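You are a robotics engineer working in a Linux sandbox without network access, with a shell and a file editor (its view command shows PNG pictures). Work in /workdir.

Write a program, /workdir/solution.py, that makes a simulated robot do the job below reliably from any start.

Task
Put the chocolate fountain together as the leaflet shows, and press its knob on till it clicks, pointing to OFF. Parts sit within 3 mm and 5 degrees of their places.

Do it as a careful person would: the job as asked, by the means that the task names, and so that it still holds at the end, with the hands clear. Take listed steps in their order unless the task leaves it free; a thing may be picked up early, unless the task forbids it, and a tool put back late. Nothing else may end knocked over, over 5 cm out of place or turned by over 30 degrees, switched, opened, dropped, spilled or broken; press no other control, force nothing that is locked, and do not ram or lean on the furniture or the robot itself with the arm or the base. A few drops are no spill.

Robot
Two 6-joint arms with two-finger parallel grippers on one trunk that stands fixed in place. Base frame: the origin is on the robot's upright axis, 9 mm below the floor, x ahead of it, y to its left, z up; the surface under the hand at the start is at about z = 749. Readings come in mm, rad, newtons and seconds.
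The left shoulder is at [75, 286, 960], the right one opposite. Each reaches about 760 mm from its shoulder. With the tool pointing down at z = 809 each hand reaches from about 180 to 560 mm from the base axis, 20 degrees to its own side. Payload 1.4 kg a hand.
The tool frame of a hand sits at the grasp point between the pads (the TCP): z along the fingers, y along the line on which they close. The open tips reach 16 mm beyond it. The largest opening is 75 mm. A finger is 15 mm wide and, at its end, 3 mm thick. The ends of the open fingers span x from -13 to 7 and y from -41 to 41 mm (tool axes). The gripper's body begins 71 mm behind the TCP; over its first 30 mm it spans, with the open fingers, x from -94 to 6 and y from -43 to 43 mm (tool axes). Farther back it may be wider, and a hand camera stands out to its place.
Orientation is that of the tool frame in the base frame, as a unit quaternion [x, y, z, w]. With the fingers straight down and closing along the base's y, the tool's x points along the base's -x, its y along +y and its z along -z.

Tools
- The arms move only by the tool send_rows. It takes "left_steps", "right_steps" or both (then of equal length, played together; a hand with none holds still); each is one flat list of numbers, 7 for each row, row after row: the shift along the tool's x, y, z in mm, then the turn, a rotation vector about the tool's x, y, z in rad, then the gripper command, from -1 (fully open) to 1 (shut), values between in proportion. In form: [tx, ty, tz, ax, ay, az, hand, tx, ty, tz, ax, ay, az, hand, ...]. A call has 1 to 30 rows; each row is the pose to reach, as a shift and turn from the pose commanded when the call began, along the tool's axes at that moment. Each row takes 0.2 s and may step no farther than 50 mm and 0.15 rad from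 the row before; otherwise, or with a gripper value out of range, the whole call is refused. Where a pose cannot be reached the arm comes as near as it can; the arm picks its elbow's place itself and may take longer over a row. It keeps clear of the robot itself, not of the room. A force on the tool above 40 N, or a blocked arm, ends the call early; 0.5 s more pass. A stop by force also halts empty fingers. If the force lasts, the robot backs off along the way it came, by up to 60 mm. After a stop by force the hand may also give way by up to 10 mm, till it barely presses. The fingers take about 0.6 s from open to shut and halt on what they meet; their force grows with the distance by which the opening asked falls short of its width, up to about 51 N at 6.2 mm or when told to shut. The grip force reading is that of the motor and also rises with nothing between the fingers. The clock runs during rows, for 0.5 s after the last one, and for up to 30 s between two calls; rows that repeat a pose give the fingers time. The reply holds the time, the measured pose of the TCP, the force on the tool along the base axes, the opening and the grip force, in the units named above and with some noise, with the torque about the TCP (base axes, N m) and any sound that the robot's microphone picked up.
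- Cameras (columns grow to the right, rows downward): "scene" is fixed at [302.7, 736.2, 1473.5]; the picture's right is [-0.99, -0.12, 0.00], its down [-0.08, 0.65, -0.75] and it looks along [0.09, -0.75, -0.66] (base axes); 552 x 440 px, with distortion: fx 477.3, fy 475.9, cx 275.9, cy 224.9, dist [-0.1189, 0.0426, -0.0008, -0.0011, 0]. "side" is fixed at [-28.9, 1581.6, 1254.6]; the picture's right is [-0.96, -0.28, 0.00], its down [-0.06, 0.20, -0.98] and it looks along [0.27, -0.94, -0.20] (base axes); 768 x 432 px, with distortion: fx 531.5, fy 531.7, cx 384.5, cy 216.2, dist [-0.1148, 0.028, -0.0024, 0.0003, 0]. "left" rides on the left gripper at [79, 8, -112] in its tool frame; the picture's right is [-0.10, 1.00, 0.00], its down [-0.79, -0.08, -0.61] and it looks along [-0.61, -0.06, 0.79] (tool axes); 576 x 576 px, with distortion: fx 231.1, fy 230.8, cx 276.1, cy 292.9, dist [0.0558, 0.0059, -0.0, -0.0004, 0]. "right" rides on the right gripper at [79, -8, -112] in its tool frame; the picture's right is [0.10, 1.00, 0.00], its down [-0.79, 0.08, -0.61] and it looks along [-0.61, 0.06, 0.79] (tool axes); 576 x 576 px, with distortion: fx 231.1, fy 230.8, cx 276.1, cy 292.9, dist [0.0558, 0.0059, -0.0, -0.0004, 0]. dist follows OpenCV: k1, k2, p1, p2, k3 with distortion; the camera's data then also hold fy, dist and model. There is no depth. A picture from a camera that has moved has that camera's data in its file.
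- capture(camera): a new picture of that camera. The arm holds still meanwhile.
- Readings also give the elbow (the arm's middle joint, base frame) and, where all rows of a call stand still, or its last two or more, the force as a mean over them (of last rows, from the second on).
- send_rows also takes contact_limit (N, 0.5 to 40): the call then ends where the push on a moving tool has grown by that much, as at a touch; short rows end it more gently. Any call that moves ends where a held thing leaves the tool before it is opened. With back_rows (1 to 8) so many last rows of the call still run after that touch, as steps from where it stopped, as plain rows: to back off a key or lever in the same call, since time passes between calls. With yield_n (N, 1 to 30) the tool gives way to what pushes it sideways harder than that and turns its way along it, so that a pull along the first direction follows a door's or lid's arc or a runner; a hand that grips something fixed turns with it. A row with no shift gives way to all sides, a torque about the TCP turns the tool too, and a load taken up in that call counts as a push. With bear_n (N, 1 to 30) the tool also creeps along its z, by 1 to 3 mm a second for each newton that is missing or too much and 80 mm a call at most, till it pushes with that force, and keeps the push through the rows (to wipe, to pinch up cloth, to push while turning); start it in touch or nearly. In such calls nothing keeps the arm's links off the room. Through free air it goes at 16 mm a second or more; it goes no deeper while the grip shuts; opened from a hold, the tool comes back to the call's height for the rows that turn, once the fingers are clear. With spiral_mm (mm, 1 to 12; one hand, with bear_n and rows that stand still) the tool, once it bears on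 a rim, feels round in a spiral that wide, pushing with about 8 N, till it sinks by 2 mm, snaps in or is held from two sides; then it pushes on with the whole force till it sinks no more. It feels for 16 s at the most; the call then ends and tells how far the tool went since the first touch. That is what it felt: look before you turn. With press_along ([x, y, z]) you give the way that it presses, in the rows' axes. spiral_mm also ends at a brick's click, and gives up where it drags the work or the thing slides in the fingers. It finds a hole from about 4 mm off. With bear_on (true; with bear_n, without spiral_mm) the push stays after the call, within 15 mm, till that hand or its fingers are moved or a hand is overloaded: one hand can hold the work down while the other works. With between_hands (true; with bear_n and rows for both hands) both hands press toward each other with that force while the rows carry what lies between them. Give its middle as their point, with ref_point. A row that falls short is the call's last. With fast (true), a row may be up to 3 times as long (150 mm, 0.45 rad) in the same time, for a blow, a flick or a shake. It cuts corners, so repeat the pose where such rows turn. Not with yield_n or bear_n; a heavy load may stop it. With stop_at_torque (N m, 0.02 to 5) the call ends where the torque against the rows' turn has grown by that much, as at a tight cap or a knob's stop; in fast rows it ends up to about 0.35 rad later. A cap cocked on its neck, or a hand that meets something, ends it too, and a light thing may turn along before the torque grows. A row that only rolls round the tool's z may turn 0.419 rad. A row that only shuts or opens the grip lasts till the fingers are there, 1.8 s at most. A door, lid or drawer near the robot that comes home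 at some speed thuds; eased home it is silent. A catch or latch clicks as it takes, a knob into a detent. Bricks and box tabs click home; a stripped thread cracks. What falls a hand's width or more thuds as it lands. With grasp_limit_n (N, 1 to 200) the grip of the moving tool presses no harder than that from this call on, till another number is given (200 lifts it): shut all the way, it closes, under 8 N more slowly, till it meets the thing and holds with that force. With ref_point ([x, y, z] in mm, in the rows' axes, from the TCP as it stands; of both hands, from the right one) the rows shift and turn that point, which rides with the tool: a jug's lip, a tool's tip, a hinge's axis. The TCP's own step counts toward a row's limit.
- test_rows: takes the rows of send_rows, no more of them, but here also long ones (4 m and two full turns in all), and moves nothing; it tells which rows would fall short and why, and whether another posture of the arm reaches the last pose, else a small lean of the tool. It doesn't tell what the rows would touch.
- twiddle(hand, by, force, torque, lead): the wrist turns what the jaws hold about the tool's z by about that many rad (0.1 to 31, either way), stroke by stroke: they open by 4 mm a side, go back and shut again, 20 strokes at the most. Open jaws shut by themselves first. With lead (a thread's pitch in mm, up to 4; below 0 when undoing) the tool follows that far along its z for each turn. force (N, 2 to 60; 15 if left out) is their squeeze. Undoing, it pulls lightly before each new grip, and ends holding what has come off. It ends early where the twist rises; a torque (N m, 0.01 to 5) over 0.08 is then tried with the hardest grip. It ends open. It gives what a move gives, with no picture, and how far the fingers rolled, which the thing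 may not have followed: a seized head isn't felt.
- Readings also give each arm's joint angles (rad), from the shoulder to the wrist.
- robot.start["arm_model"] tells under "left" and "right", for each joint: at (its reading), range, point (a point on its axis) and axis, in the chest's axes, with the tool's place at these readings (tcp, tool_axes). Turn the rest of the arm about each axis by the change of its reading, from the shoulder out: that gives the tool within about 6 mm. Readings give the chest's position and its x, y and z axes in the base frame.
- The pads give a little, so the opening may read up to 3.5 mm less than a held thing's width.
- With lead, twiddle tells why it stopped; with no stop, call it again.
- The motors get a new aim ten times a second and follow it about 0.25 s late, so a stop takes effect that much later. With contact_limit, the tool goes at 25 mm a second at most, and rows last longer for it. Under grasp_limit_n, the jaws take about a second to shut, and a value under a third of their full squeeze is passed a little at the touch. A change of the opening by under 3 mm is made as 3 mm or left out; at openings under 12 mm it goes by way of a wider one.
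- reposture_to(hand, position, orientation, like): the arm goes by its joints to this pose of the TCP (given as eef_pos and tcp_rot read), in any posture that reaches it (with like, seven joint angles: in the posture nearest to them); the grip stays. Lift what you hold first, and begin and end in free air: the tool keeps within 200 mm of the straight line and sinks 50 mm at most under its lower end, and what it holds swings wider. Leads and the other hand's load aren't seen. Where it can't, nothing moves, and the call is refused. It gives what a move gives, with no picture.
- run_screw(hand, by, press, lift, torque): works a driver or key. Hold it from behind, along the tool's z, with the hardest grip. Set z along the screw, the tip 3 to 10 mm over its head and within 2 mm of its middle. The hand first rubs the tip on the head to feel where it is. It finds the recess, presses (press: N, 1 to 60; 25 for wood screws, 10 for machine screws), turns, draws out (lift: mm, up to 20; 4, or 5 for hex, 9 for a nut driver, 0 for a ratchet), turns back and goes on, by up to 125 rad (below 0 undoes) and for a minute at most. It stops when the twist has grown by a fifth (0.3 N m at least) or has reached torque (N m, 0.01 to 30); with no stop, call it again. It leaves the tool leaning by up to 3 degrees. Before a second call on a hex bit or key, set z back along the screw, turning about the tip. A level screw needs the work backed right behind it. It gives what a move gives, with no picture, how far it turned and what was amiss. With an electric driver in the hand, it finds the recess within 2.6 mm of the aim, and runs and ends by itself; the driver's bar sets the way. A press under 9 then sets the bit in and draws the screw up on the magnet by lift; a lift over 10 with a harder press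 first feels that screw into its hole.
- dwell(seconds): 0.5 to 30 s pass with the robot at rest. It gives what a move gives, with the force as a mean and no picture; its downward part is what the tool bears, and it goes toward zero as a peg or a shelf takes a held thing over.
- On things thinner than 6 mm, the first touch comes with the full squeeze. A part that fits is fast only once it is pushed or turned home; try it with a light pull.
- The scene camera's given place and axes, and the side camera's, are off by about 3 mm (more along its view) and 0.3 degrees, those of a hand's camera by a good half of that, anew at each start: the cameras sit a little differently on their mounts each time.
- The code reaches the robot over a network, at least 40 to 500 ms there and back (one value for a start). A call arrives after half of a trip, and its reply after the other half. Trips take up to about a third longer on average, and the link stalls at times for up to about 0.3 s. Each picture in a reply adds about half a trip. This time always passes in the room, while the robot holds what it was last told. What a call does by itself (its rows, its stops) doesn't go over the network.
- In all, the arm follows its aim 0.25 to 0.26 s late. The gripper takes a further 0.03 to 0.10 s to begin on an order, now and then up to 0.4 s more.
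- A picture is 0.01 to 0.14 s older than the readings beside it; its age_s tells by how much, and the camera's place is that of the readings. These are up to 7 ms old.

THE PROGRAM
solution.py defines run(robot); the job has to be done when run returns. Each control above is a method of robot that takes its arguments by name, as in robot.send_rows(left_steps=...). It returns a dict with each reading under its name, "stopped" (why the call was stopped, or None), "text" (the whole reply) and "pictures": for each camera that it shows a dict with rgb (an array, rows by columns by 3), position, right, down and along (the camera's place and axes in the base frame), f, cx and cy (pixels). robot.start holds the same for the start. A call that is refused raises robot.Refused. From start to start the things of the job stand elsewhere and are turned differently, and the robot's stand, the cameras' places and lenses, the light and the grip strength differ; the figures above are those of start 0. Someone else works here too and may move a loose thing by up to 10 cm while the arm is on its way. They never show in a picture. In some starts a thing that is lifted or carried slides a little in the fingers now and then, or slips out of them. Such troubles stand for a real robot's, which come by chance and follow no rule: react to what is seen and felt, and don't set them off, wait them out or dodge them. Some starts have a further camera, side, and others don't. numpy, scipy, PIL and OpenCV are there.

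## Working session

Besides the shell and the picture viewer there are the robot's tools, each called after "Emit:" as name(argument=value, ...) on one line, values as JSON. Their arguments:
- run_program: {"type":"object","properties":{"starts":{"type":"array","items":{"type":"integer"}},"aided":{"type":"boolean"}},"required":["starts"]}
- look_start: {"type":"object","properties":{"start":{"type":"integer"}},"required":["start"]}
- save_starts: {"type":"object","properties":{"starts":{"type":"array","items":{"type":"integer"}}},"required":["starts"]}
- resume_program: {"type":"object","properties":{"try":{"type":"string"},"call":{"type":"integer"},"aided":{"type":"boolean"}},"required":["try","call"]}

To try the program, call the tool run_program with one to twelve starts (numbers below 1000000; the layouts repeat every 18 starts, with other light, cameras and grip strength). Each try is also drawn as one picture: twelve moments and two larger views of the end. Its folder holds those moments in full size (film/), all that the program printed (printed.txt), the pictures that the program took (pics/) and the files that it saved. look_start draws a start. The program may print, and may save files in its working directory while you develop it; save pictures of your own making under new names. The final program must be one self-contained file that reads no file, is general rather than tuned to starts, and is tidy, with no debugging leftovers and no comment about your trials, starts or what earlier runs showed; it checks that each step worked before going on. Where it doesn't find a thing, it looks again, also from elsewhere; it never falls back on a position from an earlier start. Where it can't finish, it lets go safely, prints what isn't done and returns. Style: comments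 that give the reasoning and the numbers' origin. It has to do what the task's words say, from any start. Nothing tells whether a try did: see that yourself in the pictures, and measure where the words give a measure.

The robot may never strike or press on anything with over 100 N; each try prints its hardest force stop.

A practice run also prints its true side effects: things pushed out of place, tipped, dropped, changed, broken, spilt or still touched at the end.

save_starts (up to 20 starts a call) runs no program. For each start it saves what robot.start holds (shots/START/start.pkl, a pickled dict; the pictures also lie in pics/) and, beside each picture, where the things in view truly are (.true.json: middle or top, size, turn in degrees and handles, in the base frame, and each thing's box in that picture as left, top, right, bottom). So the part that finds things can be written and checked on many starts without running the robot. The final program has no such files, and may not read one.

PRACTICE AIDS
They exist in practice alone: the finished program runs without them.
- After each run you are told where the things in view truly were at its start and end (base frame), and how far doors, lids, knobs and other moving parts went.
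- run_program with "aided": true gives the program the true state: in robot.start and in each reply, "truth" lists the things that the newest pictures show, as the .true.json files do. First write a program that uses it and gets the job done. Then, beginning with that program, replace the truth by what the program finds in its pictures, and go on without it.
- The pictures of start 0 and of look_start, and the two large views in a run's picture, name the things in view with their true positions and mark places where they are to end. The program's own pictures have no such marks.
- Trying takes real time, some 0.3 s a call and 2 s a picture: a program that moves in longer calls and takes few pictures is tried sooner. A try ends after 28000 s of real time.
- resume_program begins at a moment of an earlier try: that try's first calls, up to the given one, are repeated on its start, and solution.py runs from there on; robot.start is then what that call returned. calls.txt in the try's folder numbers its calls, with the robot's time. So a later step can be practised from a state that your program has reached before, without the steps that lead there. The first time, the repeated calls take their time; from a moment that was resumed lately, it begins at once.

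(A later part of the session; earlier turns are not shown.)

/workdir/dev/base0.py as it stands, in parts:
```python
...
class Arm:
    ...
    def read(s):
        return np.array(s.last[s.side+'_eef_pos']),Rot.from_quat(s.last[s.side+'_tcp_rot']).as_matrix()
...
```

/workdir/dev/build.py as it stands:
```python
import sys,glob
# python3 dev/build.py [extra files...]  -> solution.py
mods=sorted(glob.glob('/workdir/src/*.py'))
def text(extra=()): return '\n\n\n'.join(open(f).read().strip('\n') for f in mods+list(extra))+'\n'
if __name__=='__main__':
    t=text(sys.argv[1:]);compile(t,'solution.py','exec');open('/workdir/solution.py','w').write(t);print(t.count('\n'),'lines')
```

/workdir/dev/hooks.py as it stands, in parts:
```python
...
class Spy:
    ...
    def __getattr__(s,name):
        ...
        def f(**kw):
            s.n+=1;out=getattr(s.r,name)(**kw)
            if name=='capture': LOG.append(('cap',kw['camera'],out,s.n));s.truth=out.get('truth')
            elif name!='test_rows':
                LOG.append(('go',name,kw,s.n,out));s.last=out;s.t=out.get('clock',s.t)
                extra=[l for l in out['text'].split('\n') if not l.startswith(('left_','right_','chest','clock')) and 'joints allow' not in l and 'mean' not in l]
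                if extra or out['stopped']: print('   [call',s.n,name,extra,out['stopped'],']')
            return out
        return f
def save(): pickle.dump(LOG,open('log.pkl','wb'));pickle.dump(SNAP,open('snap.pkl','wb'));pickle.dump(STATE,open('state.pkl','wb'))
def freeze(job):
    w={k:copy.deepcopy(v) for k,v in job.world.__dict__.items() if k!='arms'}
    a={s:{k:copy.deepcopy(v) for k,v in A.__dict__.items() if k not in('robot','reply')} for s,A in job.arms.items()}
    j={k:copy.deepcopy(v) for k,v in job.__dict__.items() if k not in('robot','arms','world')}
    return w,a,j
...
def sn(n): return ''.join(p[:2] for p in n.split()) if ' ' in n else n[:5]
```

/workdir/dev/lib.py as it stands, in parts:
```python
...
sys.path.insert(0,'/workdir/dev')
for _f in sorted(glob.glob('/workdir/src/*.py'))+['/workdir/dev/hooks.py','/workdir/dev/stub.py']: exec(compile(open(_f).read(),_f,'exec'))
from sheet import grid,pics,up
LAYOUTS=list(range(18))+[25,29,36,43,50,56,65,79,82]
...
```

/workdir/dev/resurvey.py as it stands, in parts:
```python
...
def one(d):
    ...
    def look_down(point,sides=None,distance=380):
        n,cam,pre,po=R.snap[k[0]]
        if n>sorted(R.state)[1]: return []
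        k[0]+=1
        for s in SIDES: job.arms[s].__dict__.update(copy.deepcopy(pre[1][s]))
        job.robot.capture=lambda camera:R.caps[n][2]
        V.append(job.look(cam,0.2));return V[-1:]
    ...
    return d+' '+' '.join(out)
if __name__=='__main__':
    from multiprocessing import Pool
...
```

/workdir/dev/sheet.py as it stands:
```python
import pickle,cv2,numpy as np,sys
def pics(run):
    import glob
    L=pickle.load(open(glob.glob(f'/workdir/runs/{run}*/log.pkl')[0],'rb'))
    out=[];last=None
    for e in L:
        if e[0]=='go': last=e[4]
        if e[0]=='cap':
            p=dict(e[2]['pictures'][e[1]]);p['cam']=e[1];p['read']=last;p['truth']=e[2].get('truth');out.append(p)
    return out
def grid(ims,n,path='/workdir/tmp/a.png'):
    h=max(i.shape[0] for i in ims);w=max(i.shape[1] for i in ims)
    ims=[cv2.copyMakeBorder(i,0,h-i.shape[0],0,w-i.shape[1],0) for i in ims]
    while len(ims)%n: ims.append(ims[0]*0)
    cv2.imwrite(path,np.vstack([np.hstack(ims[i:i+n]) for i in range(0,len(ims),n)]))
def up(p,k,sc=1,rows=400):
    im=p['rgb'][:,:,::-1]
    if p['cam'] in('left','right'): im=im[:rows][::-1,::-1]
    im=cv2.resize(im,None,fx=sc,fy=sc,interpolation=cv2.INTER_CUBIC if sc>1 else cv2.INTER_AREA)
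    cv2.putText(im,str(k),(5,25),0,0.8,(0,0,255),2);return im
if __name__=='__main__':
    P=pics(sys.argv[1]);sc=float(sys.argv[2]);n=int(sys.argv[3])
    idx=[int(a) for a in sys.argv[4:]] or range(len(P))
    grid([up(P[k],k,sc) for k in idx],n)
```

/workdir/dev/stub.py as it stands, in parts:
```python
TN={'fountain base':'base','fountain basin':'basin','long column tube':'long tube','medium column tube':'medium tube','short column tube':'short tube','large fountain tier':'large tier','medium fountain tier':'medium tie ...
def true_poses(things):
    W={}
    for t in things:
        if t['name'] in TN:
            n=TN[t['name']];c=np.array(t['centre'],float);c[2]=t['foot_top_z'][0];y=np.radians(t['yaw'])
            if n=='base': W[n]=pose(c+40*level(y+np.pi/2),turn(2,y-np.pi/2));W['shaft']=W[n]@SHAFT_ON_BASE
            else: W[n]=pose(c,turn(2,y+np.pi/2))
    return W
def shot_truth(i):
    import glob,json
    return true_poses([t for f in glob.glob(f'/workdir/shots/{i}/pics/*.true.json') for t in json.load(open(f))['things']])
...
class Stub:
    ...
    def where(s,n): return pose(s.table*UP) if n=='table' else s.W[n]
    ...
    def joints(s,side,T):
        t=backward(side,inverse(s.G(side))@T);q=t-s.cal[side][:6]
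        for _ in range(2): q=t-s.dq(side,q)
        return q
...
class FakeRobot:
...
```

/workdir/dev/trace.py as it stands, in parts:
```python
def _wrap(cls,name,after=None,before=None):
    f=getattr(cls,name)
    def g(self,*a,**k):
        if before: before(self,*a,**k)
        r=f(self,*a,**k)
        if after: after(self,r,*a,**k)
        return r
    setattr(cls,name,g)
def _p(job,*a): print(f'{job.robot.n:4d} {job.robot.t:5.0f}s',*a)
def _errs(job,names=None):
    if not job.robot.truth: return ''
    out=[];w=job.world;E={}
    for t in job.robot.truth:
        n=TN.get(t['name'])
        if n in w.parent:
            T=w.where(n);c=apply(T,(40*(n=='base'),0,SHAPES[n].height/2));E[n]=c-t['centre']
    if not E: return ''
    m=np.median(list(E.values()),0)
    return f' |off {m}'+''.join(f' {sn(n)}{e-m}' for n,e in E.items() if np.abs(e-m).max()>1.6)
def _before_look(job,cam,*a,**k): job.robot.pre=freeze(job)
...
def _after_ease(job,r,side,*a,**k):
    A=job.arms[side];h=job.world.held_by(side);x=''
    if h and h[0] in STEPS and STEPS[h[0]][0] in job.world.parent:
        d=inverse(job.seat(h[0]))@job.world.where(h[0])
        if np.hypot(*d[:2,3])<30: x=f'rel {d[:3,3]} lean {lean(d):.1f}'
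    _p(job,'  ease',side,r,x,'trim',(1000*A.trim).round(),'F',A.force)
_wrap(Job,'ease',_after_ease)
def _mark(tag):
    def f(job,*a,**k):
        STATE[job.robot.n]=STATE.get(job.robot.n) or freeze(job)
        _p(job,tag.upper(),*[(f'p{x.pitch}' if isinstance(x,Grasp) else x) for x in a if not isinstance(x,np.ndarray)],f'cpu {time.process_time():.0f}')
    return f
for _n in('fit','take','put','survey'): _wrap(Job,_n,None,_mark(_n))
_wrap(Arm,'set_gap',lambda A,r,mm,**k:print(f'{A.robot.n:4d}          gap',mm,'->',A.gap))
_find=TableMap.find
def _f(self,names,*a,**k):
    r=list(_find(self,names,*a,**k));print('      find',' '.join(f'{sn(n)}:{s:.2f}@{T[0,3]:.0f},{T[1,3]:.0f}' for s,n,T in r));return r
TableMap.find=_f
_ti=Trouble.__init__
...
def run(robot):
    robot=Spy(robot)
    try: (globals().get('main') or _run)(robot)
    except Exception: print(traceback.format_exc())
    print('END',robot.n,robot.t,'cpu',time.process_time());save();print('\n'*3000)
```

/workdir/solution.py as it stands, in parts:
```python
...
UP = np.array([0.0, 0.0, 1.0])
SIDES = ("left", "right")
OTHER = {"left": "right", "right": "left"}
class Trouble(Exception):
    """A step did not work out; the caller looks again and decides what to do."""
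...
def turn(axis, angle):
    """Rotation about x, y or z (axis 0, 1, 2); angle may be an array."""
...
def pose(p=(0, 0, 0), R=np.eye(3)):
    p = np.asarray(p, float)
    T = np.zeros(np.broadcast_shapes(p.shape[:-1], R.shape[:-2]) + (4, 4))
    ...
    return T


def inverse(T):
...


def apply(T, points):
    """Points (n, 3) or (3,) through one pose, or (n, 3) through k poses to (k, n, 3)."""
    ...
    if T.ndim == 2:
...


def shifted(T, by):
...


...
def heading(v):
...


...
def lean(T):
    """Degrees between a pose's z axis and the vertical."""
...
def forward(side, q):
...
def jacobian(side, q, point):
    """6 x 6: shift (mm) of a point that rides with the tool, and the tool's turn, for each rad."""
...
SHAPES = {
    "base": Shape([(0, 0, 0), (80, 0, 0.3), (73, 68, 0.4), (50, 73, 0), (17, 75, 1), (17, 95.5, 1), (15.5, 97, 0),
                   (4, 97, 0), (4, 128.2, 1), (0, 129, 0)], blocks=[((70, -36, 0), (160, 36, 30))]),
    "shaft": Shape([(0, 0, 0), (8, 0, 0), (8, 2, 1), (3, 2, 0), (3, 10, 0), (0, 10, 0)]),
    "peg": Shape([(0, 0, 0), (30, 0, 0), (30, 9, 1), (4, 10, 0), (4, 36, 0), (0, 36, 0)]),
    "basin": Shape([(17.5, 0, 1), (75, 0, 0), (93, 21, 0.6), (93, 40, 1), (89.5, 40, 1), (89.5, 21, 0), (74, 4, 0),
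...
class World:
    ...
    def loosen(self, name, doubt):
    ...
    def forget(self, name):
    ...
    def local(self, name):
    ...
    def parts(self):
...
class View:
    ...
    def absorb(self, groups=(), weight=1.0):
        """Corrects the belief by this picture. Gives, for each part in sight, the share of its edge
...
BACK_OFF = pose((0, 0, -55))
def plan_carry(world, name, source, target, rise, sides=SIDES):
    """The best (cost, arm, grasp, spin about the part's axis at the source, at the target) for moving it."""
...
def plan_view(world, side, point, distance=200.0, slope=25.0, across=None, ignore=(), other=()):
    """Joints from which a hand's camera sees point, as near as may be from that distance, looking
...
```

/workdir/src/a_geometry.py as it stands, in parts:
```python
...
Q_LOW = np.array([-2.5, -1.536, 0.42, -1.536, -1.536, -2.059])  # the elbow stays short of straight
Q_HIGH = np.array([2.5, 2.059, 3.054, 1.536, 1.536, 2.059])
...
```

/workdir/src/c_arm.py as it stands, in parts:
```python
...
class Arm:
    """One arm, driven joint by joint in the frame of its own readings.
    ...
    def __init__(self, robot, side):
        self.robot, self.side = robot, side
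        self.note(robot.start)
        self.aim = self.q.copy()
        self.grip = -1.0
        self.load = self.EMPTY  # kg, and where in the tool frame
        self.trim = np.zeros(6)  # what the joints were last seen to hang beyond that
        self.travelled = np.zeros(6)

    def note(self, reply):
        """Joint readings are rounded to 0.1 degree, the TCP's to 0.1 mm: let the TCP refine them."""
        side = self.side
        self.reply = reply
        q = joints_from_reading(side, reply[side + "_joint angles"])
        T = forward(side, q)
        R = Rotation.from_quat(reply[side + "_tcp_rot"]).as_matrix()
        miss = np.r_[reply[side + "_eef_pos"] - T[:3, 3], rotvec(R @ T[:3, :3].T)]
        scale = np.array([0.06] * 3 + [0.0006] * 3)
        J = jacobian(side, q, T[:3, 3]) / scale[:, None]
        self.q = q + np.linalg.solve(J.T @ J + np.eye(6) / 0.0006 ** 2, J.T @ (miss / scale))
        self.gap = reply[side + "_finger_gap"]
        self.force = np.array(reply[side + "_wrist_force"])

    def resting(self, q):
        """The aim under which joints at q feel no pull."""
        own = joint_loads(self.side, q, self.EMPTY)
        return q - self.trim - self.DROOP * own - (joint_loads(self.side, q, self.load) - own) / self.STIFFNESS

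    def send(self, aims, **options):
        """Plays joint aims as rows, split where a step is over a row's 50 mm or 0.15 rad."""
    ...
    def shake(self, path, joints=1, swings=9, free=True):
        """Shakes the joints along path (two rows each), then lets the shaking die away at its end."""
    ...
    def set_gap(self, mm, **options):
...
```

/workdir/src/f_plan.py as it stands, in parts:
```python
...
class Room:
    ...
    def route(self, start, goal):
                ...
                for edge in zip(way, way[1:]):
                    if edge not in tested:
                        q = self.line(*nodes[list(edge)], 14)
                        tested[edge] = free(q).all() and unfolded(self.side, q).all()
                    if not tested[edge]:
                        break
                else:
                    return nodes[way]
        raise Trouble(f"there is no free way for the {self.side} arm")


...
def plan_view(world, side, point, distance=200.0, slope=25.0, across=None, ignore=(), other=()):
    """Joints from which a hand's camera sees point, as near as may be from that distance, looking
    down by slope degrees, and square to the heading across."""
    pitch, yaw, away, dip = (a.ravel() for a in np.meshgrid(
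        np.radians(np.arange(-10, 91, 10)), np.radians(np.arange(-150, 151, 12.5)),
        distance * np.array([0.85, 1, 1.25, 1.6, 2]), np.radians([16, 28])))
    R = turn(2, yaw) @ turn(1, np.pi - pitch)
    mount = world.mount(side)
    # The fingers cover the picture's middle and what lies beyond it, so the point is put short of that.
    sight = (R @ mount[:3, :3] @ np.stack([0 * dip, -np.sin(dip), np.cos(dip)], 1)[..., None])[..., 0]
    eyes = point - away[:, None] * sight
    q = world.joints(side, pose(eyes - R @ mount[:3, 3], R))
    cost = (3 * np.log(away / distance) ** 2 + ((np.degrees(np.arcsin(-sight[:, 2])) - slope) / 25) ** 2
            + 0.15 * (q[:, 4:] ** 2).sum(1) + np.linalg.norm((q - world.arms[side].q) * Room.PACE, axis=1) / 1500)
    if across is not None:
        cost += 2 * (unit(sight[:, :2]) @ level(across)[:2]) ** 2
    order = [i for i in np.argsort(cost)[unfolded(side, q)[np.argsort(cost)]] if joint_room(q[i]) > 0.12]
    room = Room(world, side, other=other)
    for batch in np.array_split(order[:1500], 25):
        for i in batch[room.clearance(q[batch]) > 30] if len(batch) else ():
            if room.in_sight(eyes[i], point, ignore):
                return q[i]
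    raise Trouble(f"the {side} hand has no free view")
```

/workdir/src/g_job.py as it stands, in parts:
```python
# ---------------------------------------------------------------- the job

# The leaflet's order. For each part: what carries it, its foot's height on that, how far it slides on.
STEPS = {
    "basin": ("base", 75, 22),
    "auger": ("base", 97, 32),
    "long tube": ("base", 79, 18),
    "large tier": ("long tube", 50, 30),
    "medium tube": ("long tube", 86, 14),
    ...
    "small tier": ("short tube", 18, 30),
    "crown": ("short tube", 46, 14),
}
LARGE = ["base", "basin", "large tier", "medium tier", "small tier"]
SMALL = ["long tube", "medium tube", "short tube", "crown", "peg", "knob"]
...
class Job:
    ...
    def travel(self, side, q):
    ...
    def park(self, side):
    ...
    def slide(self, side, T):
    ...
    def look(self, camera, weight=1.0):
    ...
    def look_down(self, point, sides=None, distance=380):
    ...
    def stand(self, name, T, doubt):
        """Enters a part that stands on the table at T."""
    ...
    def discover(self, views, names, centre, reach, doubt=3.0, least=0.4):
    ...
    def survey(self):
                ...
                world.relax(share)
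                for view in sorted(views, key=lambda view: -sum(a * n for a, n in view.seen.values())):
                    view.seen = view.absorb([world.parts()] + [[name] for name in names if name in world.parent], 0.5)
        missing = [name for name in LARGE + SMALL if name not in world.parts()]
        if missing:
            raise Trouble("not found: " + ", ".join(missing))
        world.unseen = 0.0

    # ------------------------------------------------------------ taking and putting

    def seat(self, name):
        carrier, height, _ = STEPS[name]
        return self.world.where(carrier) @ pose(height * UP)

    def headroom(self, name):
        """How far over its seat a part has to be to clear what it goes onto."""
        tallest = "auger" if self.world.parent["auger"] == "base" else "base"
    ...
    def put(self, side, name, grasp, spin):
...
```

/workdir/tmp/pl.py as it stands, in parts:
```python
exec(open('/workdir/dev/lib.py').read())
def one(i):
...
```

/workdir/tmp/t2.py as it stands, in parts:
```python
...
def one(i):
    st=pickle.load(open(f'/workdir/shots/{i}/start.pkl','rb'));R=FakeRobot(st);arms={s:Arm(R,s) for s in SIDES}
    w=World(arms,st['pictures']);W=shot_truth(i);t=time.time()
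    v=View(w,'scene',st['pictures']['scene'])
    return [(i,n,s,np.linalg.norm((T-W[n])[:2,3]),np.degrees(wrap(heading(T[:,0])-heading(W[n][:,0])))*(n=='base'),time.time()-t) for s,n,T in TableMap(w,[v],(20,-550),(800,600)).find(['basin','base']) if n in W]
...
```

```bash
cd /workdir && python3 - <<'E'
p='src/c_arm.py';s=open(p).read()
s=s.replace('''        self.travelled = np.zeros(6)

''','''        self.push = np.zeros(6)  # how far the aims are put beyond the joints in order to press
        self.travelled = np.zeros(6)

''',1)
s=s.replace("return q - self.trim - self.DROOP","return q + self.push - self.trim - self.DROOP")
s=s.replace('''        self.robot, self.side = robot, side
''','''        self.robot, self.side = robot, side
        self.clicks = 0
''').replace('''        self.gap = reply[side + "_finger_gap"]
''','''        self.gap = reply[side + "_finger_gap"]
        self.clicks += "click" in reply["text"]
''')
open(p,'w').write(s)
p='src/g_job.py';s=open(p).read()
a=s.index('    # ------------------------------------------------------------ taking and putting')
head=s[:a].rstrip()+'\n'
a=head.index("# The leaflet's order");b=head.index('LARGE = ')
steps=head[a:b].replace('''    "crown": ("short tube", 46, 14),
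''','''    "crown": ("short tube", 46, 14),
    "knob": ("shaft", 2, 8),
''')
head=head[:a]+head[b:]
head=head.replace('-- the job','-- moving and looking')
head+='''
    def find_again(self, name):
        """Looks for a part that is not where it was, from more and more sides."""
        world = self.world
        name = "peg" if name == "auger" else name
        was, views = world.where(name)[:3, 3], []
        world.forget(name)
        for offset in ((0, 0, 0), (0, 90, 0), (0, -90, 0), (90, 0, 0), (-90, 0, 0)):
            world.unseen = 205.0 if name == "peg" else SHAPES[name].height
            views += self.look_down(was + offset, distance=320)
            if len(views) > 1:
                self.discover(views, [name], was, 230, least=0.45)
                if name in world.parts():
                    world.unseen = 0.0
                    for view in views:
                        view.absorb([[name]], 0.5)
                    return
        raise Trouble(f"the {name} is nowhere to be seen")
'''
open(p,'w').write(head)
open('src/h_carry.py','w').write('''# ---------------------------------------------------------------- taking and fitting a part

'''+steps+'''

def seat(world, name):
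    carrier, height, _ = STEPS[name]
    return world.where(carrier) @ pose(height * UP, turn(2, np.pi))  # OFF lies toward the base's middle


def headroom(world, name):
    """How far over its seat a part has to be to clear what it goes onto."""
    tallest = "shaft" if name == "knob" else "auger" if world.parent["auger"] == "base" else "base"
    return world.where(tallest)[2, 3] + SHAPES[tallest].height - seat(world, name)[2, 3]


class Missing(Trouble):
    """A part is not where it was believed to be."""


class Carry:
    """One part's way in one hand."""

    def __init__(self, job, name, side, grasp):
        self.job, self.world, self.arm = job, job.world, job.arms[side]
        self.name, self.side, self.grasp = name, side, grasp
        self.cameras = [side]

    def take(self, spin):
        job, world, arm, name, side = self.job, self.world, self.arm, self.name, self.side

        def goal():
            return world.where(name) @ spin @ self.grasp.hold

        def confirm():
            if job.look(side).seen.get(name, (0, 0))[0] < 0.3:
                raise Missing(f"the {name} is not where it was")

        arm.set_gap(self.grasp.gap)
        job.travel(side, world.joints(side, goal() @ BACK_OFF))
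        world.loosen(name, [1, 1, 0, 0, 0, 0.03])
        confirm()
        job.slide(side, goal() @ pose((0, 0, -18)))
        confirm()
        for _ in range(4):
            if np.linalg.norm(job.ease(side, goal())) < (1.0 if name == "knob" else 1.8):
                break
        arm.set_gap(0)
        if abs(arm.gap - self.grasp.width) > 4:
            raise Missing(f"the fingers shut to {arm.gap} mm on the {name}")
        # The pads centre the part between them; along them it stays where it stood.
        held = inverse(self.grasp.hold)
        stood = inverse(world.where(side)) @ world.where(name) @ spin
        held[[0, 2], 3] = stood[[0, 2], 3]
        world.put(name, side, held, [1.5, 1, 1.5, 0.03, 0.03, 0.03])
        arm.load = SHAPES[name].kg, apply(held, UP * SHAPES[name].height / 2)
        start = world.where(side)
        if name == "auger":  # straight up, or its light peg would come along
            job.ease(side, shifted(start, 35 * UP), swings=2, free=False)
        job.slide(side, shifted(start, 55 * UP))
        self.check()

    def check(self):
        """Finds anew how the part sits in the fingers."""
        if self.arm.gap < max(self.grasp.width - 8, 1.5):
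            raise Missing(f"the {self.name} has slipped out of the fingers")
        self.world.loosen(self.name, [1, 0.2, 1, 0.003, 0.015, 0.003])
        for camera in self.cameras:
            self.job.look(camera)

    def tool_for(self, T):
        return T @ inverse(self.world.local(self.name))

    def ease(self, T, **how):
        return self.job.ease(self.side, self.tool_for(T), self.world.local(self.name)[:3, 3], **how)

    def watch(self, point, passes):
        """Brings the other hand to where it sees point from the side: one camera cannot tell depth."""
        world, other = self.world, OTHER[self.side]
        sweep = [world.joints(self.side, self.tool_for(T)) for T in passes]
        through = ["knob", "shaft"] if self.name == "knob" else SHAPES
        try:
            self.job.travel(other, plan_view(world, other, point, 180, 20, heading(world.where(self.side)[:3, 2]), through, sweep))
            self.cameras = [self.side, other]
        except Trouble:
            pass

    def fit(self, spin):
        job, world, name = self.job, self.world, self.name
        top, gate = headroom(world, name) + 8, STEPS[name][2] + 5
        threaded = name != "knob" and world.parent["auger"] == "base"

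        def place(height):
            T = shifted(seat(world, name), height * UP)
            if threaded:  # the auger leans a little on its pin: meet its tip, then draw it upright
                tip = apply(world.where("auger"), UP * SHAPES["auger"].height)
                T[:2, 3] += (tip - T[:3, 3])[:2] * np.interp(height, [max(top - 70, gate), max(top - 40, gate + 1)], [0, 1])
            return T @ spin

        def height_now():
            return (world.where(name) - seat(world, name))[2, 3]

        def line_up(height, within):
            self.check()
            for _ in range(4):
                if np.linalg.norm((world.where(name) - place(height))[:3, 3] * [1, 1, 0.3]) < within:
                    break
                self.ease(place(height), free=height >= top - 3 or not threaded and height >= gate)

        if name == "knob":  # from right above it would hide its shaft
            job.travel(self.side, world.joints(self.side, self.tool_for(place(6)) @ BACK_OFF))
            self.watch(place(12)[:3, 3], [place(0)])
            self.check()
            self.ease(place(top))
        else:
            job.travel(self.side, world.joints(self.side, self.tool_for(place(top + 10))))
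            self.ease(place(top))
            self.watch(place(top + 10)[:3, 3], [place(0), place(top / 2)])
        line_up(top, 1.5)
        marks = list(np.linspace(top, gate, int((top - gate) / 28) + 2)[1:]) + [max(gate - 14, 0), 0]
        misses = 0
        while marks:
            if self.ease(place(marks[0]), swings=5, free=False)[2] < 4.5:
                if marks.pop(0) == gate:
                    if top - gate > 70:
                        self.watch(place(gate)[:3, 3], [place(0), place(top / 2), place(top)])
                    line_up(gate, 0.7 if name in ("auger", "knob") else 1.0)
            else:
                misses += 1
                if misses > 6:
                    raise Trouble(f"the {name} does not go on")
                self.ease(place(height_now() + 5), free=False)
                line_up(height_now(), 0.7)
        self.arm.load = Arm.EMPTY
        if name == "knob":
            self.press()
        else:
            self.ease(place(-2), swings=4, free=False)
        self.check()
        if height_now() > 2.5:
            raise Trouble(f"the {name} is not down on its seat")
        self.let_go()
        world.put(name, STEPS[name][0], pose(STEPS[name][1] * UP, turn(2, np.pi)), [0.4, 0.4, 0.5, 0.01, 0.01, 0.03])
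        self.back_off()

    def press(self):
        """Pushes straight down, harder and harder, till a click is heard."""
        arm = self.arm
        q, clicks = arm.q.copy(), arm.clicks
        J = jacobian(self.side, q, apply(forward(self.side, q), self.world.local(self.name)[:3, 3]))
        per_newton = -J[2] / 1000 / Arm.STIFFNESS
        try:
            for newtons in range(3, 34, 3):
                arm.push = newtons * per_newton
                arm.shake([q], swings=2, free=False)
                print('press', newtons, arm.force, J @ (arm.q - q) * [1, 1, 1, 57, 57, 57], 1000 * (arm.q - q), arm.gap)
                if arm.clicks > clicks:
                    return
        finally:
            arm.push = np.zeros(6)
            arm.send(np.linspace(arm.aim, arm.resting(q), 8))
        raise Trouble("the knob did not click")

    def set_down(self, T):
        self.job.travel(self.side, self.world.joints(self.side, self.tool_for(shifted(T, 30 * UP))))
        self.check()
        self.ease(shifted(T, 4 * UP))
        self.arm.load = Arm.EMPTY
        self.ease(shifted(T, -1.5 * UP), swings=4, free=False)
        at = self.world.where(self.name)
        self.let_go()
        self.job.stand(self.name, pose([*at[:2, 3], T[2, 3]], T[:3, :3]), 2)
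        self.back_off()

    def let_go(self):
        self.arm.send([self.arm.resting(self.arm.q)])
        self.arm.set_gap(self.grasp.gap)

    def back_off(self):
        self.job.slide(self.side, self.world.where(self.side) @ BACK_OFF)
        for camera in self.cameras:
            self.job.look(camera)


# ---------------------------------------------------------------- the job

def assemble(job, name):
    world = job.world
    for _ in range(5):
        for side in SIDES:
            job.park(side)
        (side, grasp, take, put), spot = plan_carry(world, name, seat(world, name), headroom(world, name) + 10)
        carry = Carry(job, name, side, grasp)
        try:
            carry.take(take)
            if spot is not None:
                carry.set_down(spot @ put)
                continue
            carry.fit(put)
            job.park(OTHER[side])
            return
        except Missing:
            carry.arm.load = Arm.EMPTY
            carry.let_go()
            if world.parent[name] == side:
                job.stand(name, pose([*world.where(name)[:2, 3], world.where("table")[2, 3]]), 1)
            job.slide(side, world.where(side) @ BACK_OFF)
            job.find_again(name)
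    raise Trouble(f"the {name} could not be fitted")


def run(robot):
    job = Job(robot)
    job.survey()
    for name in STEPS:
        assemble(job, name)
''')
p='dev/trace.py';s=open(p).read()
s=s.replace("job.seat(h[0])","seat(job.world,h[0])").replace("lean {lean(d):.1f}'","lean {lean(d):.1f}'+(f' yaw {np.degrees(heading(d[:,0])):.1f}' if h[0]=='knob' else '')")
a=s.index('def _mark');b=s.index("_wrap(Arm,'set_gap'")
s=s[:a]+'''def _mark(tag):
    def f(o,*a,**k):
        job=getattr(o,'job',o);c=(o.name,o.side,vars(o.grasp),a) if job is not o else a
        STATE[job.robot.n]=STATE.get(job.robot.n) or (*freeze(job),tag,c)
        _p(job,tag.upper(),*((o.name,o.side,f'p{o.grasp.pitch} y{o.grasp.yaw} w{o.grasp.width}') if job is not o else a),f'cpu {time.process_time():.0f}')
    return f
for _n in('survey','find_again'): _wrap(Job,_n,None,_mark(_n))
for _n in('fit','take','set_down','press'): _wrap(Carry,_n,None,_mark(_n))
_asm=assemble
def assemble(job,name): _mark('assemble')(job,name);job.robot.job=job;return _asm(job,name)
'''+s[b:]
s=s.replace("return f' |off {m}'+''.join(f' {sn(n)}{e-m}' for n,e in E.items() if np.abs(e-m).max()>1.6)","return ' |'+''.join(f' {sn(n)}{(e-m).round()}' for n,e in E.items() if np.abs(e-m).max()>(3.5 if w.parent[n]=='table' else 2))")
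s=s.replace("    robot=Spy(robot)\n","    robot=Spy(robot);np.set_printoptions(precision=1,suppress=True,linewidth=190)\n")
open(p,'w').write(s)
p='dev/hooks.py';s=open(p).read()
s=s.replace("            return out\n","""            for t in out.get('truth') or ():
                n=TN.get(t['name']);job=s.__dict__.get('job')
                if n and job:
                    c=np.array(t['centre']);was=s.__dict__.setdefault('was',{})
                    if job.world.parent.get(n) in SIDES: was.pop(n,None);continue
                    if n in was and np.linalg.norm(c-was[n])>4: print('   ** MOVED at call',s.n,n,was[n],'->',c,'tilt',t['tilt'])
                    was[n]=c
            return out
""")
open(p,'w').write(s)
E
sed -i 's/if n>sorted(R.state)\[1\]: return/if n>sorted(R.state)[1]: return/' dev/resurvey.py
python3 dev/build.py dev/hooks.py dev/stub.py dev/trace.py; python3 -m pyflakes solution.py 2>/dev/null | head; python3 - <<'E'
import pickle
s=pickle.load(open('/workdir/shots/0/start.pkl','rb'));print(s.keys())
E
```

```text
1649 lines
dict_keys(['stopped', 'text', 'clock', 'left_eef_pos', 'left_tcp_rot', 'left_wrist_force', 'left_moment', 'left_finger_gap', 'left_finger_force', 'left_joint angles', 'left_elbow', 'right_eef_pos', 'right_tcp_rot', 'right_wrist_force', 'right_moment', 'right_finger_gap', 'right_finger_force', 'right_joint angles', 'right_elbow', 'chest position', 'chest axes', 'pictures', 'arm_model'])
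```

```bash
cd /workdir && cat > dev/dry.py <<'E'
exec(open('/workdir/dev/lib.py').read())
# kinematic dry run with a perfect arm and no pictures: python3 dev/dry.py [starts]
import io,contextlib,collections
def send(s,aims,**k):
    aims=np.array(aims);s.robot.t+=len(aims)*.2+.8;s.aim=aims[-1];q=s.aim.copy()
    for _ in range(3): q=q+s.aim-s.resting(q)
    s.q=np.clip(q,Q_LOW,Q_HIGH);s.gap=max((1-s.grip)*37.5,s.robot.width)
    if np.abs(s.push).max()>.03: s.clicks+=1
Arm.send=send
def one(i):
    st=pickle.load(open(f'/workdir/shots/{i}/start.pkl','rb'));R=FakeRobot(st);R.t=0;R.width=0;job=Job(R);w=job.world;W=shot_truth(i);out=[];t=time.time()
    w.x[w.slot['table']][2]=W['base'][2,3]-740
    for s in SIDES: w.x[w.slot[s+' root']][4]=-.016
    class V: pass
    def look(cam,*a,**k):
        v=V();v.seen=collections.defaultdict(lambda:(.8,100),{n:(.8,100) for n in w.parts()});v.absorb=lambda *a,**k:v.seen;v.camera=cam;return v
    def discover(views,names,*a,**k):
        for n in names: job.stand(n,W[n],1)
    job.look=look;job.discover=discover
    ci=Carry.__init__
    def init(s,job,name,side,grasp): ci(s,job,name,side,grasp);R.width=grasp.width;out.append(f'{sn(name)}:{side[0]}{grasp.pitch}'+(f'w{grasp.width}y{grasp.yaw}' if name=='knob' else ''))
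    Carry.__init__=init
    Trouble.__init__=lambda s,*a:out.append('!'+a[0].replace('the ','').replace(' hand has no free','').replace('there is ','')+'!')
    with contextlib.redirect_stdout(io.StringIO()):
        try:
            job.survey()
            for n in STEPS: assemble(job,n)
        except Trouble as e: out.append('FAILED at '+'/'.join(f'{f.name}:{f.lineno}' for f in traceback.extract_tb(e.__traceback__)[1:]));pickle.dump(freeze(job),open(f'/workdir/tmp/dry{i}.pkl','wb'))
        except Exception: out.append(traceback.format_exc())
    keep=[o for k,o in enumerate(out) if any(p[0] in '!FT' for p in out[k:k+2]) or o[:4]=='knob' or sum(p[:4]==o[:4] for p in out)>1]
    return f"{i} {' '.join(keep)} {R.t:.0f}s cpu {time.time()-t:.0f}"
if __name__=='__main__':
    from multiprocessing import Pool
    with Pool(2,maxtasksperchild=1) as p:
        for r in p.imap(one,[int(a) for a in sys.argv[1:]] or LAYOUTS): print(r,flush=True)
E
python3 dev/dry.py 0 1 2 3 4 6 7 8
```

```text
0 lati:r30 lati:l60 knob:l-10w32y234 827s cpu 23
1 Traceback (most recent call last):
  File "/workdir/dev/dry.py", line 26, in one
    job.survey()
    ~~~~~~~~~~^^
  File "/workdir/src/g_job.py", line 101, in survey
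    self.discover(views, names, centre, np.array([380, 560]), least=least)
    ~~~~~~~~~~~~~^^^^^^^^^^^^^^^^^^^^^^^^^^^^^^^^^^^^^^^^^^^^^^^^^^^^^^^^^
  File "/workdir/dev/dry.py", line 18, in discover
    for n in names: job.stand(n,W[n],1)
                                ~^^^
KeyError: 'peg'
 48s cpu 0
2 Traceback (most recent call last):
  File "/workdir/dev/dry.py", line 26, in one
    job.survey()
    ~~~~~~~~~~^^
  File "/workdir/src/g_job.py", line 101, in survey
    self.discover(views, names, centre, np.array([380, 560]), least=least)
    ~~~~~~~~~~~~~^^^^^^^^^^^^^^^^^^^^^^^^^^^^^^^^^^^^^^^^^^^^^^^^^^^^^^^^^
  File "/workdir/dev/dry.py", line 18, in discover
    for n in names: job.stand(n,W[n],1)
                                ~^^^
KeyError: 'peg'
 50s cpu 0
3 knob:r-10w32y132 !left view! 779s cpu 14
4 lati:r40 lati:r60 knob:r-5w30y270 knob:r-25w32y156 881s cpu 25
6 Traceback (most recent call last):
  File "/workdir/dev/dry.py", line 26, in one
    job.survey()
    ~~~~~~~~~~^^
  File "/workdir/src/g_job.py", line 101, in survey
    self.discover(views, names, centre, np.array([380, 560]), least=least)
    ~~~~~~~~~~~~~^^^^^^^^^^^^^^^^^^^^^^^^^^^^^^^^^^^^^^^^^^^^^^^^^^^^^^^^^
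  File "/workdir/dev/dry.py", line 18, in discover
    for n in names: job.stand(n,W[n],1)
                                ~^^^
KeyError: 'peg'
 43s cpu 0
7 Traceback (most recent call last):
  File "/workdir/dev/dry.py", line 26, in one
    job.survey()
    ~~~~~~~~~~^^
  File "/workdir/src/g_job.py", line 101, in survey
    self.discover(views, names, centre, np.array([380, 560]), least=least)
    ~~~~~~~~~~~~~^^^^^^^^^^^^^^^^^^^^^^^^^^^^^^^^^^^^^^^^^^^^^^^^^^^^^^^^^
  File "/workdir/dev/dry.py", line 18, in discover
    for n in names: job.stand(n,W[n],1)
                                ~^^^
KeyError: 'peg'
 48s cpu 0
8 knob:l-25w32y222 791s cpu 13
```

```bash
cd /workdir && python3 - <<'E'
p='dev/stub.py';s=open(p).read()
s=s.replace("    return W\ndef shot_truth","    if 'auger' in W and 'peg' not in W: W['peg']=shifted(W['auger'],-10*UP)\n    return W\ndef shot_truth")
open(p,'w').write(s)
E
python3 dev/dry.py 1 6 7 11; python3 dev/build.py dev/hooks.py dev/stub.py dev/trace.py
```

```text
1 knob:r45w12y0 802s cpu 12
6 knob:l40w12y0 800s cpu 11
7 knob:l45w32y324 783s cpu 12
11 lati:r30 lati:l60 knob:l-25w32y201 823s cpu 16
1650 lines
```

Emit:
run_program(starts=[1,3,4,6,7,8], aided=true)

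```text
start 1: the program ran to its end; ended at 1015 s after 360 calls; force stops 0; side effects: cf knob is still touched; picture: runs/018_start1/film.png
truly, at the start (base frame, mm): fountain base middle [479.0, -224.0, 801.0], turned -99.0 degrees; fountain basin middle [369.0, 45.0, 756.0], turned 106.0 degrees; long column tube middle [524.0, -45.0, 786.0], turned -158.0 degrees; large fountain tier middle [274.0, -520.0, 754.0], turned -173.0 degrees; medium column tube middle [570.0, -545.0, 774.0], turned 174.0 degrees; medium fountain tier middle [445.0, -470.0, 752.0], turned -99.0 degrees; short column tube middle [361.0, -355.0, 766.0], turned -6.0 degrees; small fountain tier middle [578.0, 56.0, 750.0], turned 80.0 degrees; fountain crown middle [446.0, -358.0, 754.0], turned -91.0 degrees; fountain auger middle [573.0, -391.0, 842.0], turned -71.0 degrees; fountain knob middle [300.0, -178.0, 748.0], turned 4.0 degrees; green lead middle [292.0, -668.0, 739.0]; orange lead middle [275.0, -775.0, 739.0]; green plug middle [432.0, -664.0, 744.0], turned -99.0 degrees; green plug middle [424.0, -716.0, 744.0], turned -99.0 degrees; orange plug middle [415.0, -771.0, 744.0], turned -99.0 degrees
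truly, at the end (base frame, mm): fountain base middle [479.0, -224.0, 801.0], turned -99.0 degrees; fountain basin middle [519.0, -232.0, 831.0], turned 67.0 degrees; long column tube middle [519.0, -231.0, 865.0], turned -168.0 degrees; large fountain tier middle [519.0, -231.0, 883.0], turned -85.0 degrees; medium column tube middle [518.0, -231.0, 939.0], turned -159.0 degrees; medium fountain tier middle [518.0, -230.0, 947.0], turned -69.0 degrees; short column tube middle [517.0, -231.0, 993.0], turned 39.0 degrees; small fountain tier middle [518.0, -230.0, 995.0], turned 57.0 degrees; fountain crown middle [518.0, -230.0, 1027.0], turned -122.0 degrees; fountain auger middle [518.0, -231.0, 929.0], turned -56.0 degrees; fountain knob middle [396.0, -211.0, 781.0], turned -102.0 degrees; drying peg middle [573.0, -391.0, 754.0], turned -71.0 degrees; fountain leaflet middle [766.0, -111.0, 869.0], turned -99.0 degrees

start 3: the program ran to its end; ended at 55 s after 23 calls; force stops 0; side effects: none; picture: runs/018_start3/film.png
truly, at the start (base frame, mm): fountain base middle [370.0, 138.0, 809.0], turned -78.0 degrees; fountain basin middle [304.0, 326.0, 764.0], turned 14.0 degrees; long column tube middle [538.0, 194.0, 794.0], turned 72.0 degrees; large fountain tier middle [339.0, -257.0, 762.0], turned -3.0 degrees; medium column tube middle [558.0, 17.0, 782.0], turned 134.0 degrees; medium fountain tier middle [426.0, -44.0, 760.0], turned -94.0 degrees; short column tube middle [319.0, -76.0, 774.0], turned -49.0 degrees; small fountain tier middle [515.0, 366.0, 758.0], turned -172.0 degrees; fountain crown middle [702.0, -62.0, 762.0], turned -169.0 degrees; fountain auger middle [609.0, -85.0, 850.0], turned -79.0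 degrees; fountain knob middle [244.0, -22.0, 756.0], turned 126.0 degrees; green lead middle [423.0, -372.0, 747.0]; drying peg middle [609.0, -85.0, 762.0], turned -79.0 degrees
truly, at the end (base frame, mm): fountain base middle [370.0, 138.0, 809.0], turned -78.0 degrees; fountain basin middle [304.0, 326.0, 764.0], turned 14.0 degrees; long column tube middle [538.0, 194.0, 794.0], turned 72.0 degrees; large fountain tier middle [339.0, -257.0, 762.0], turned -3.0 degrees; medium column tube middle [558.0, 17.0, 782.0], turned 134.0 degrees; medium fountain tier middle [426.0, -44.0, 760.0], turned -94.0 degrees; short column tube middle [319.0, -76.0, 774.0], turned -49.0 degrees; small fountain tier middle [515.0, 366.0, 758.0], turned -172.0 degrees; fountain crown middle [702.0, -62.0, 762.0], turned -169.0 degrees; fountain auger middle [609.0, -85.0, 850.0], turned -79.0 degrees; fountain knob middle [244.0, -22.0, 756.0], turned 126.0 degrees; fountain leaflet middle [708.0, 309.0, 877.0], turned -78.0 degrees

start 4: the program ran to its end; ended at 395 s after 133 calls; force stops 0; side effects: none; picture: runs/018_start4/film.png
truly, at the start (base frame, mm): fountain base middle [420.0, -133.0, 800.0], turned -95.0 degrees; fountain basin middle [298.0, 133.0, 755.0], turned -46.0 degrees; long column tube middle [551.0, -296.0, 785.0], turned -108.0 degrees; large fountain tier middle [220.0, -414.0, 753.0], turned 25.0 degrees; medium column tube middle [341.0, -257.0, 773.0], turned -98.0 degrees; medium fountain tier middle [402.0, -382.0, 751.0], turned -115.0 degrees; short column tube middle [239.0, -201.0, 765.0], turned 111.0 degrees; small fountain tier middle [530.0, 80.0, 749.0], turned -11.0 degrees; fountain crown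 middle [487.0, -518.0, 753.0], turned -127.0 degrees; fountain auger middle [531.0, -373.0, 841.0], turned -94.0 degrees; fountain knob middle [243.0, -109.0, 747.0], turned -65.0 degrees; drying peg middle [531.0, -373.0, 753.0], turned -94.0 degrees; green lead middle [246.0, -607.0, 738.0]; green plug middle [386.0, -596.0, 743.0], turned -96.0 degrees
truly, at the end (base frame, mm): fountain base middle [420.0, -133.0, 800.0], turned -95.0 degrees; fountain basin middle [459.0, -137.0, 830.0], turned -91.0 degrees; long column tube middle [460.0, -137.0, 864.0], turned -91.0 degrees; large fountain tier middle [220.0, -414.0, 753.0], turned 25.0 degrees; medium column tube middle [341.0, -257.0, 773.0], turned -98.0 degrees; medium fountain tier middle [402.0, -382.0, 751.0], turned -115.0 degrees; short column tube middle [239.0, -201.0, 765.0], turned 111.0 degrees; small fountain tier middle [530.0, 80.0, 749.0], turned -11.0 degrees; fountain crown middle [487.0, -518.0, 753.0], turned -127.0 degrees; fountain auger middle [460.0, -137.0, 928.0], turned -56.0 degrees; fountain knob middle [243.0, -109.0, 747.0], turned -65.0 degrees; green lead middle [246.0, -607.0, 738.0]; green plug middle [386.0, -596.0, 743.0], turned -96.0 degrees; green plug middle [380.0, -648.0, 743.0], turned -96.0 degrees; drying peg middle [532.0, -373.0, 753.0], turned -94.0 degrees; orange lead middle [234.0, -714.0, 738.0]

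start 6: the program ran to its end; ended at 1093 s after 366 calls; force stops 0; side effects: cf knob is still touched; picture: runs/018_start6/film.png
truly, at the start (base frame, mm): fountain base middle [428.0, 249.0, 808.0], turned -56.0 degrees; fountain basin middle [265.0, 370.0, 763.0], turned -57.0 degrees; long column tube middle [649.0, 206.0, 793.0], turned -160.0 degrees; large fountain tier middle [565.0, -128.0, 761.0], turned -144.0 degrees; medium column tube middle [330.0, 91.0, 781.0], turned 112.0 degrees; medium fountain tier middle [543.0, 73.0, 759.0], turned 123.0 degrees; short column tube middle [574.0, 360.0, 773.0], turned 83.0 degrees; small fountain tier middle [366.0, 535.0, 757.0], turned 108.0 degrees; fountain crown middle [449.0, 440.0, 761.0], turned -177.0 degrees; fountain auger middle [686.0, 30.0, 849.0], turned -40.0 degrees; fountain knob middle [406.0, 24.0, 755.0], turned -159.0 degrees; green lead middle [662.0, -208.0, 746.0]; orange lead middle [721.0, -298.0, 746.0]; fountain leaflet middle [682.0, 489.0, 876.0], turned -52.0 degrees; green plug middle [762.0, -110.0, 751.0], turned -56.0 degrees; green plug middle [791.0, -154.0, 751.0], turned -56.0 degrees
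truly, at the end (base frame, mm): fountain base middle [423.0, 249.0, 808.0], turned -58.0 degrees; fountain basin middle [458.0, 271.0, 838.0], turned -46.0 degrees; long column tube middle [457.0, 271.0, 872.0], turned 165.0 degrees; large fountain tier middle [457.0, 271.0, 890.0], turned -112.0 degrees; medium column tube middle [457.0, 271.0, 946.0], turned 168.0 degrees; medium fountain tier middle [457.0, 272.0, 954.0], turned 133.0 degrees; short column tube middle [457.0, 272.0, 1000.0], turned 139.0 degrees; small fountain tier middle [458.0, 272.0, 1002.0], turned 74.0 degrees; fountain crown middle [458.0, 272.0, 1034.0], turned -174.0 degrees; fountain auger middle [457.0, 271.0, 936.0], turned -14.0 degrees; fountain knob middle [352.0, 205.0, 788.0], turned -55.0 degrees; drying peg middle [685.0, 31.0, 761.0], turned -40.0 degrees; green lead middle [662.0, -208.0, 746.0]; green plug middle [762.0, -110.0, 751.0], turned -56.0 degrees; fountain leaflet middle [682.0, 489.0, 876.0], turned -52.0 degrees; green plug middle [791.0, -154.0, 751.0], turned -56.0 degrees
truly, parts that move: date tag printer roll cover turns from 0 (shut) to 100 (open) degrees: -0 at the start, -0 to -0 on the way, -0 at the end

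start 7: the program ran to its end; ended at 59 s after 23 calls; force stops 0; side effects: none; picture: runs/018_start7/film.png
truly, at the start (base frame, mm): fountain base middle [449.0, 13.0, 813.0], turned -86.0 degrees; fountain basin middle [438.0, 329.0, 768.0], turned 82.0 degrees; long column tube middle [580.0, 146.0, 798.0], turned 131.0 degrees; large fountain tier middle [317.0, -235.0, 766.0], turned 159.0 degrees; medium column tube middle [668.0, 40.0, 786.0], turned -158.0 degrees; medium fountain tier middle [504.0, -227.0, 764.0], turned 75.0 degrees; short column tube middle [625.0, -96.0, 778.0], turned 93.0 degrees; small fountain tier middle [581.0, 245.0, 762.0], turned -97.0 degrees; fountain crown middle [677.0, 161.0, 766.0], turned 4.0 degrees; fountain auger middle [642.0, -259.0, 854.0], turned -111.0 degrees; fountain knob middle [481.0, 156.0, 760.0], turned -61.0 degrees; green lead middle [322.0, -419.0, 751.0]
truly, at the end (base frame, mm): fountain base middle [449.0, 13.0, 813.0], turned -86.0 degrees; fountain basin middle [438.0, 329.0, 768.0], turned 82.0 degrees; long column tube middle [580.0, 146.0, 798.0], turned 131.0 degrees; large fountain tier middle [317.0, -235.0, 766.0], turned 159.0 degrees; medium column tube middle [668.0, 40.0, 786.0], turned -158.0 degrees; medium fountain tier middle [504.0, -227.0, 764.0], turned 75.0 degrees; short column tube middle [625.0, -96.0, 778.0], turned 93.0 degrees; small fountain tier middle [581.0, 245.0, 762.0], turned -97.0 degrees; fountain crown middle [677.0, 161.0, 766.0], turned 4.0 degrees; fountain auger middle [642.0, -259.0, 854.0], turned -111.0 degrees; fountain knob middle [481.0, 156.0, 760.0], turned -61.0 degrees

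start 8: the program ran to its end; ended at 418 s after 144 calls; force stops 0; side effects: cf tube is still touched; picture: runs/018_start8/film.png
truly, at the start (base frame, mm): fountain base middle [452.0, -126.0, 800.0], turned -106.0 degrees; fountain basin middle [461.0, 135.0, 756.0], turned -102.0 degrees; long column tube middle [589.0, 53.0, 786.0], turned -92.0 degrees; large fountain tier middle [276.0, -327.0, 754.0], turned -100.0 degrees; medium column tube middle [256.0, -174.0, 774.0], turned -2.0 degrees; medium fountain tier middle [470.0, -451.0, 752.0], turned -42.0 degrees; short column tube middle [281.0, -53.0, 766.0], turned 31.0 degrees; small fountain tier middle [632.0, 179.0, 750.0], turned -105.0 degrees; fountain crown middle [582.0, -304.0, 754.0], turned 2.0 degrees; fountain auger middle [471.0, -286.0, 842.0], turned -77.0 degrees; fountain knob middle [307.0, 101.0, 748.0], turned 66.0 degrees; drying peg middle [471.0, -286.0, 754.0], turned -77.0 degrees; green lead middle [275.0, -560.0, 739.0]; green plug middle [415.0, -565.0, 743.0], turned -103.0 degrees
truly, at the end (base frame, mm): fountain base middle [452.0, -126.0, 800.0], turned -106.0 degrees; fountain basin middle [491.0, -137.0, 831.0], turned -121.0 degrees; long column tube middle [489.0, -136.0, 977.0], turned -108.0 degrees; large fountain tier middle [276.0, -327.0, 754.0], turned -100.0 degrees; medium column tube middle [256.0, -174.0, 774.0], turned -2.0 degrees; medium fountain tier middle [470.0, -451.0, 752.0], turned -42.0 degrees; short column tube middle [281.0, -53.0, 766.0], turned 31.0 degrees; small fountain tier middle [632.0, 179.0, 750.0], turned -105.0 degrees; fountain crown middle [582.0, -304.0, 754.0], turned 2.0 degrees;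 fountain auger middle [491.0, -136.0, 929.0], turned -56.0 degrees; fountain knob middle [307.0, 101.0, 748.0], turned 66.0 degrees; fountain leaflet middle [810.0, -62.0, 868.0], turned -105.0 degrees
```

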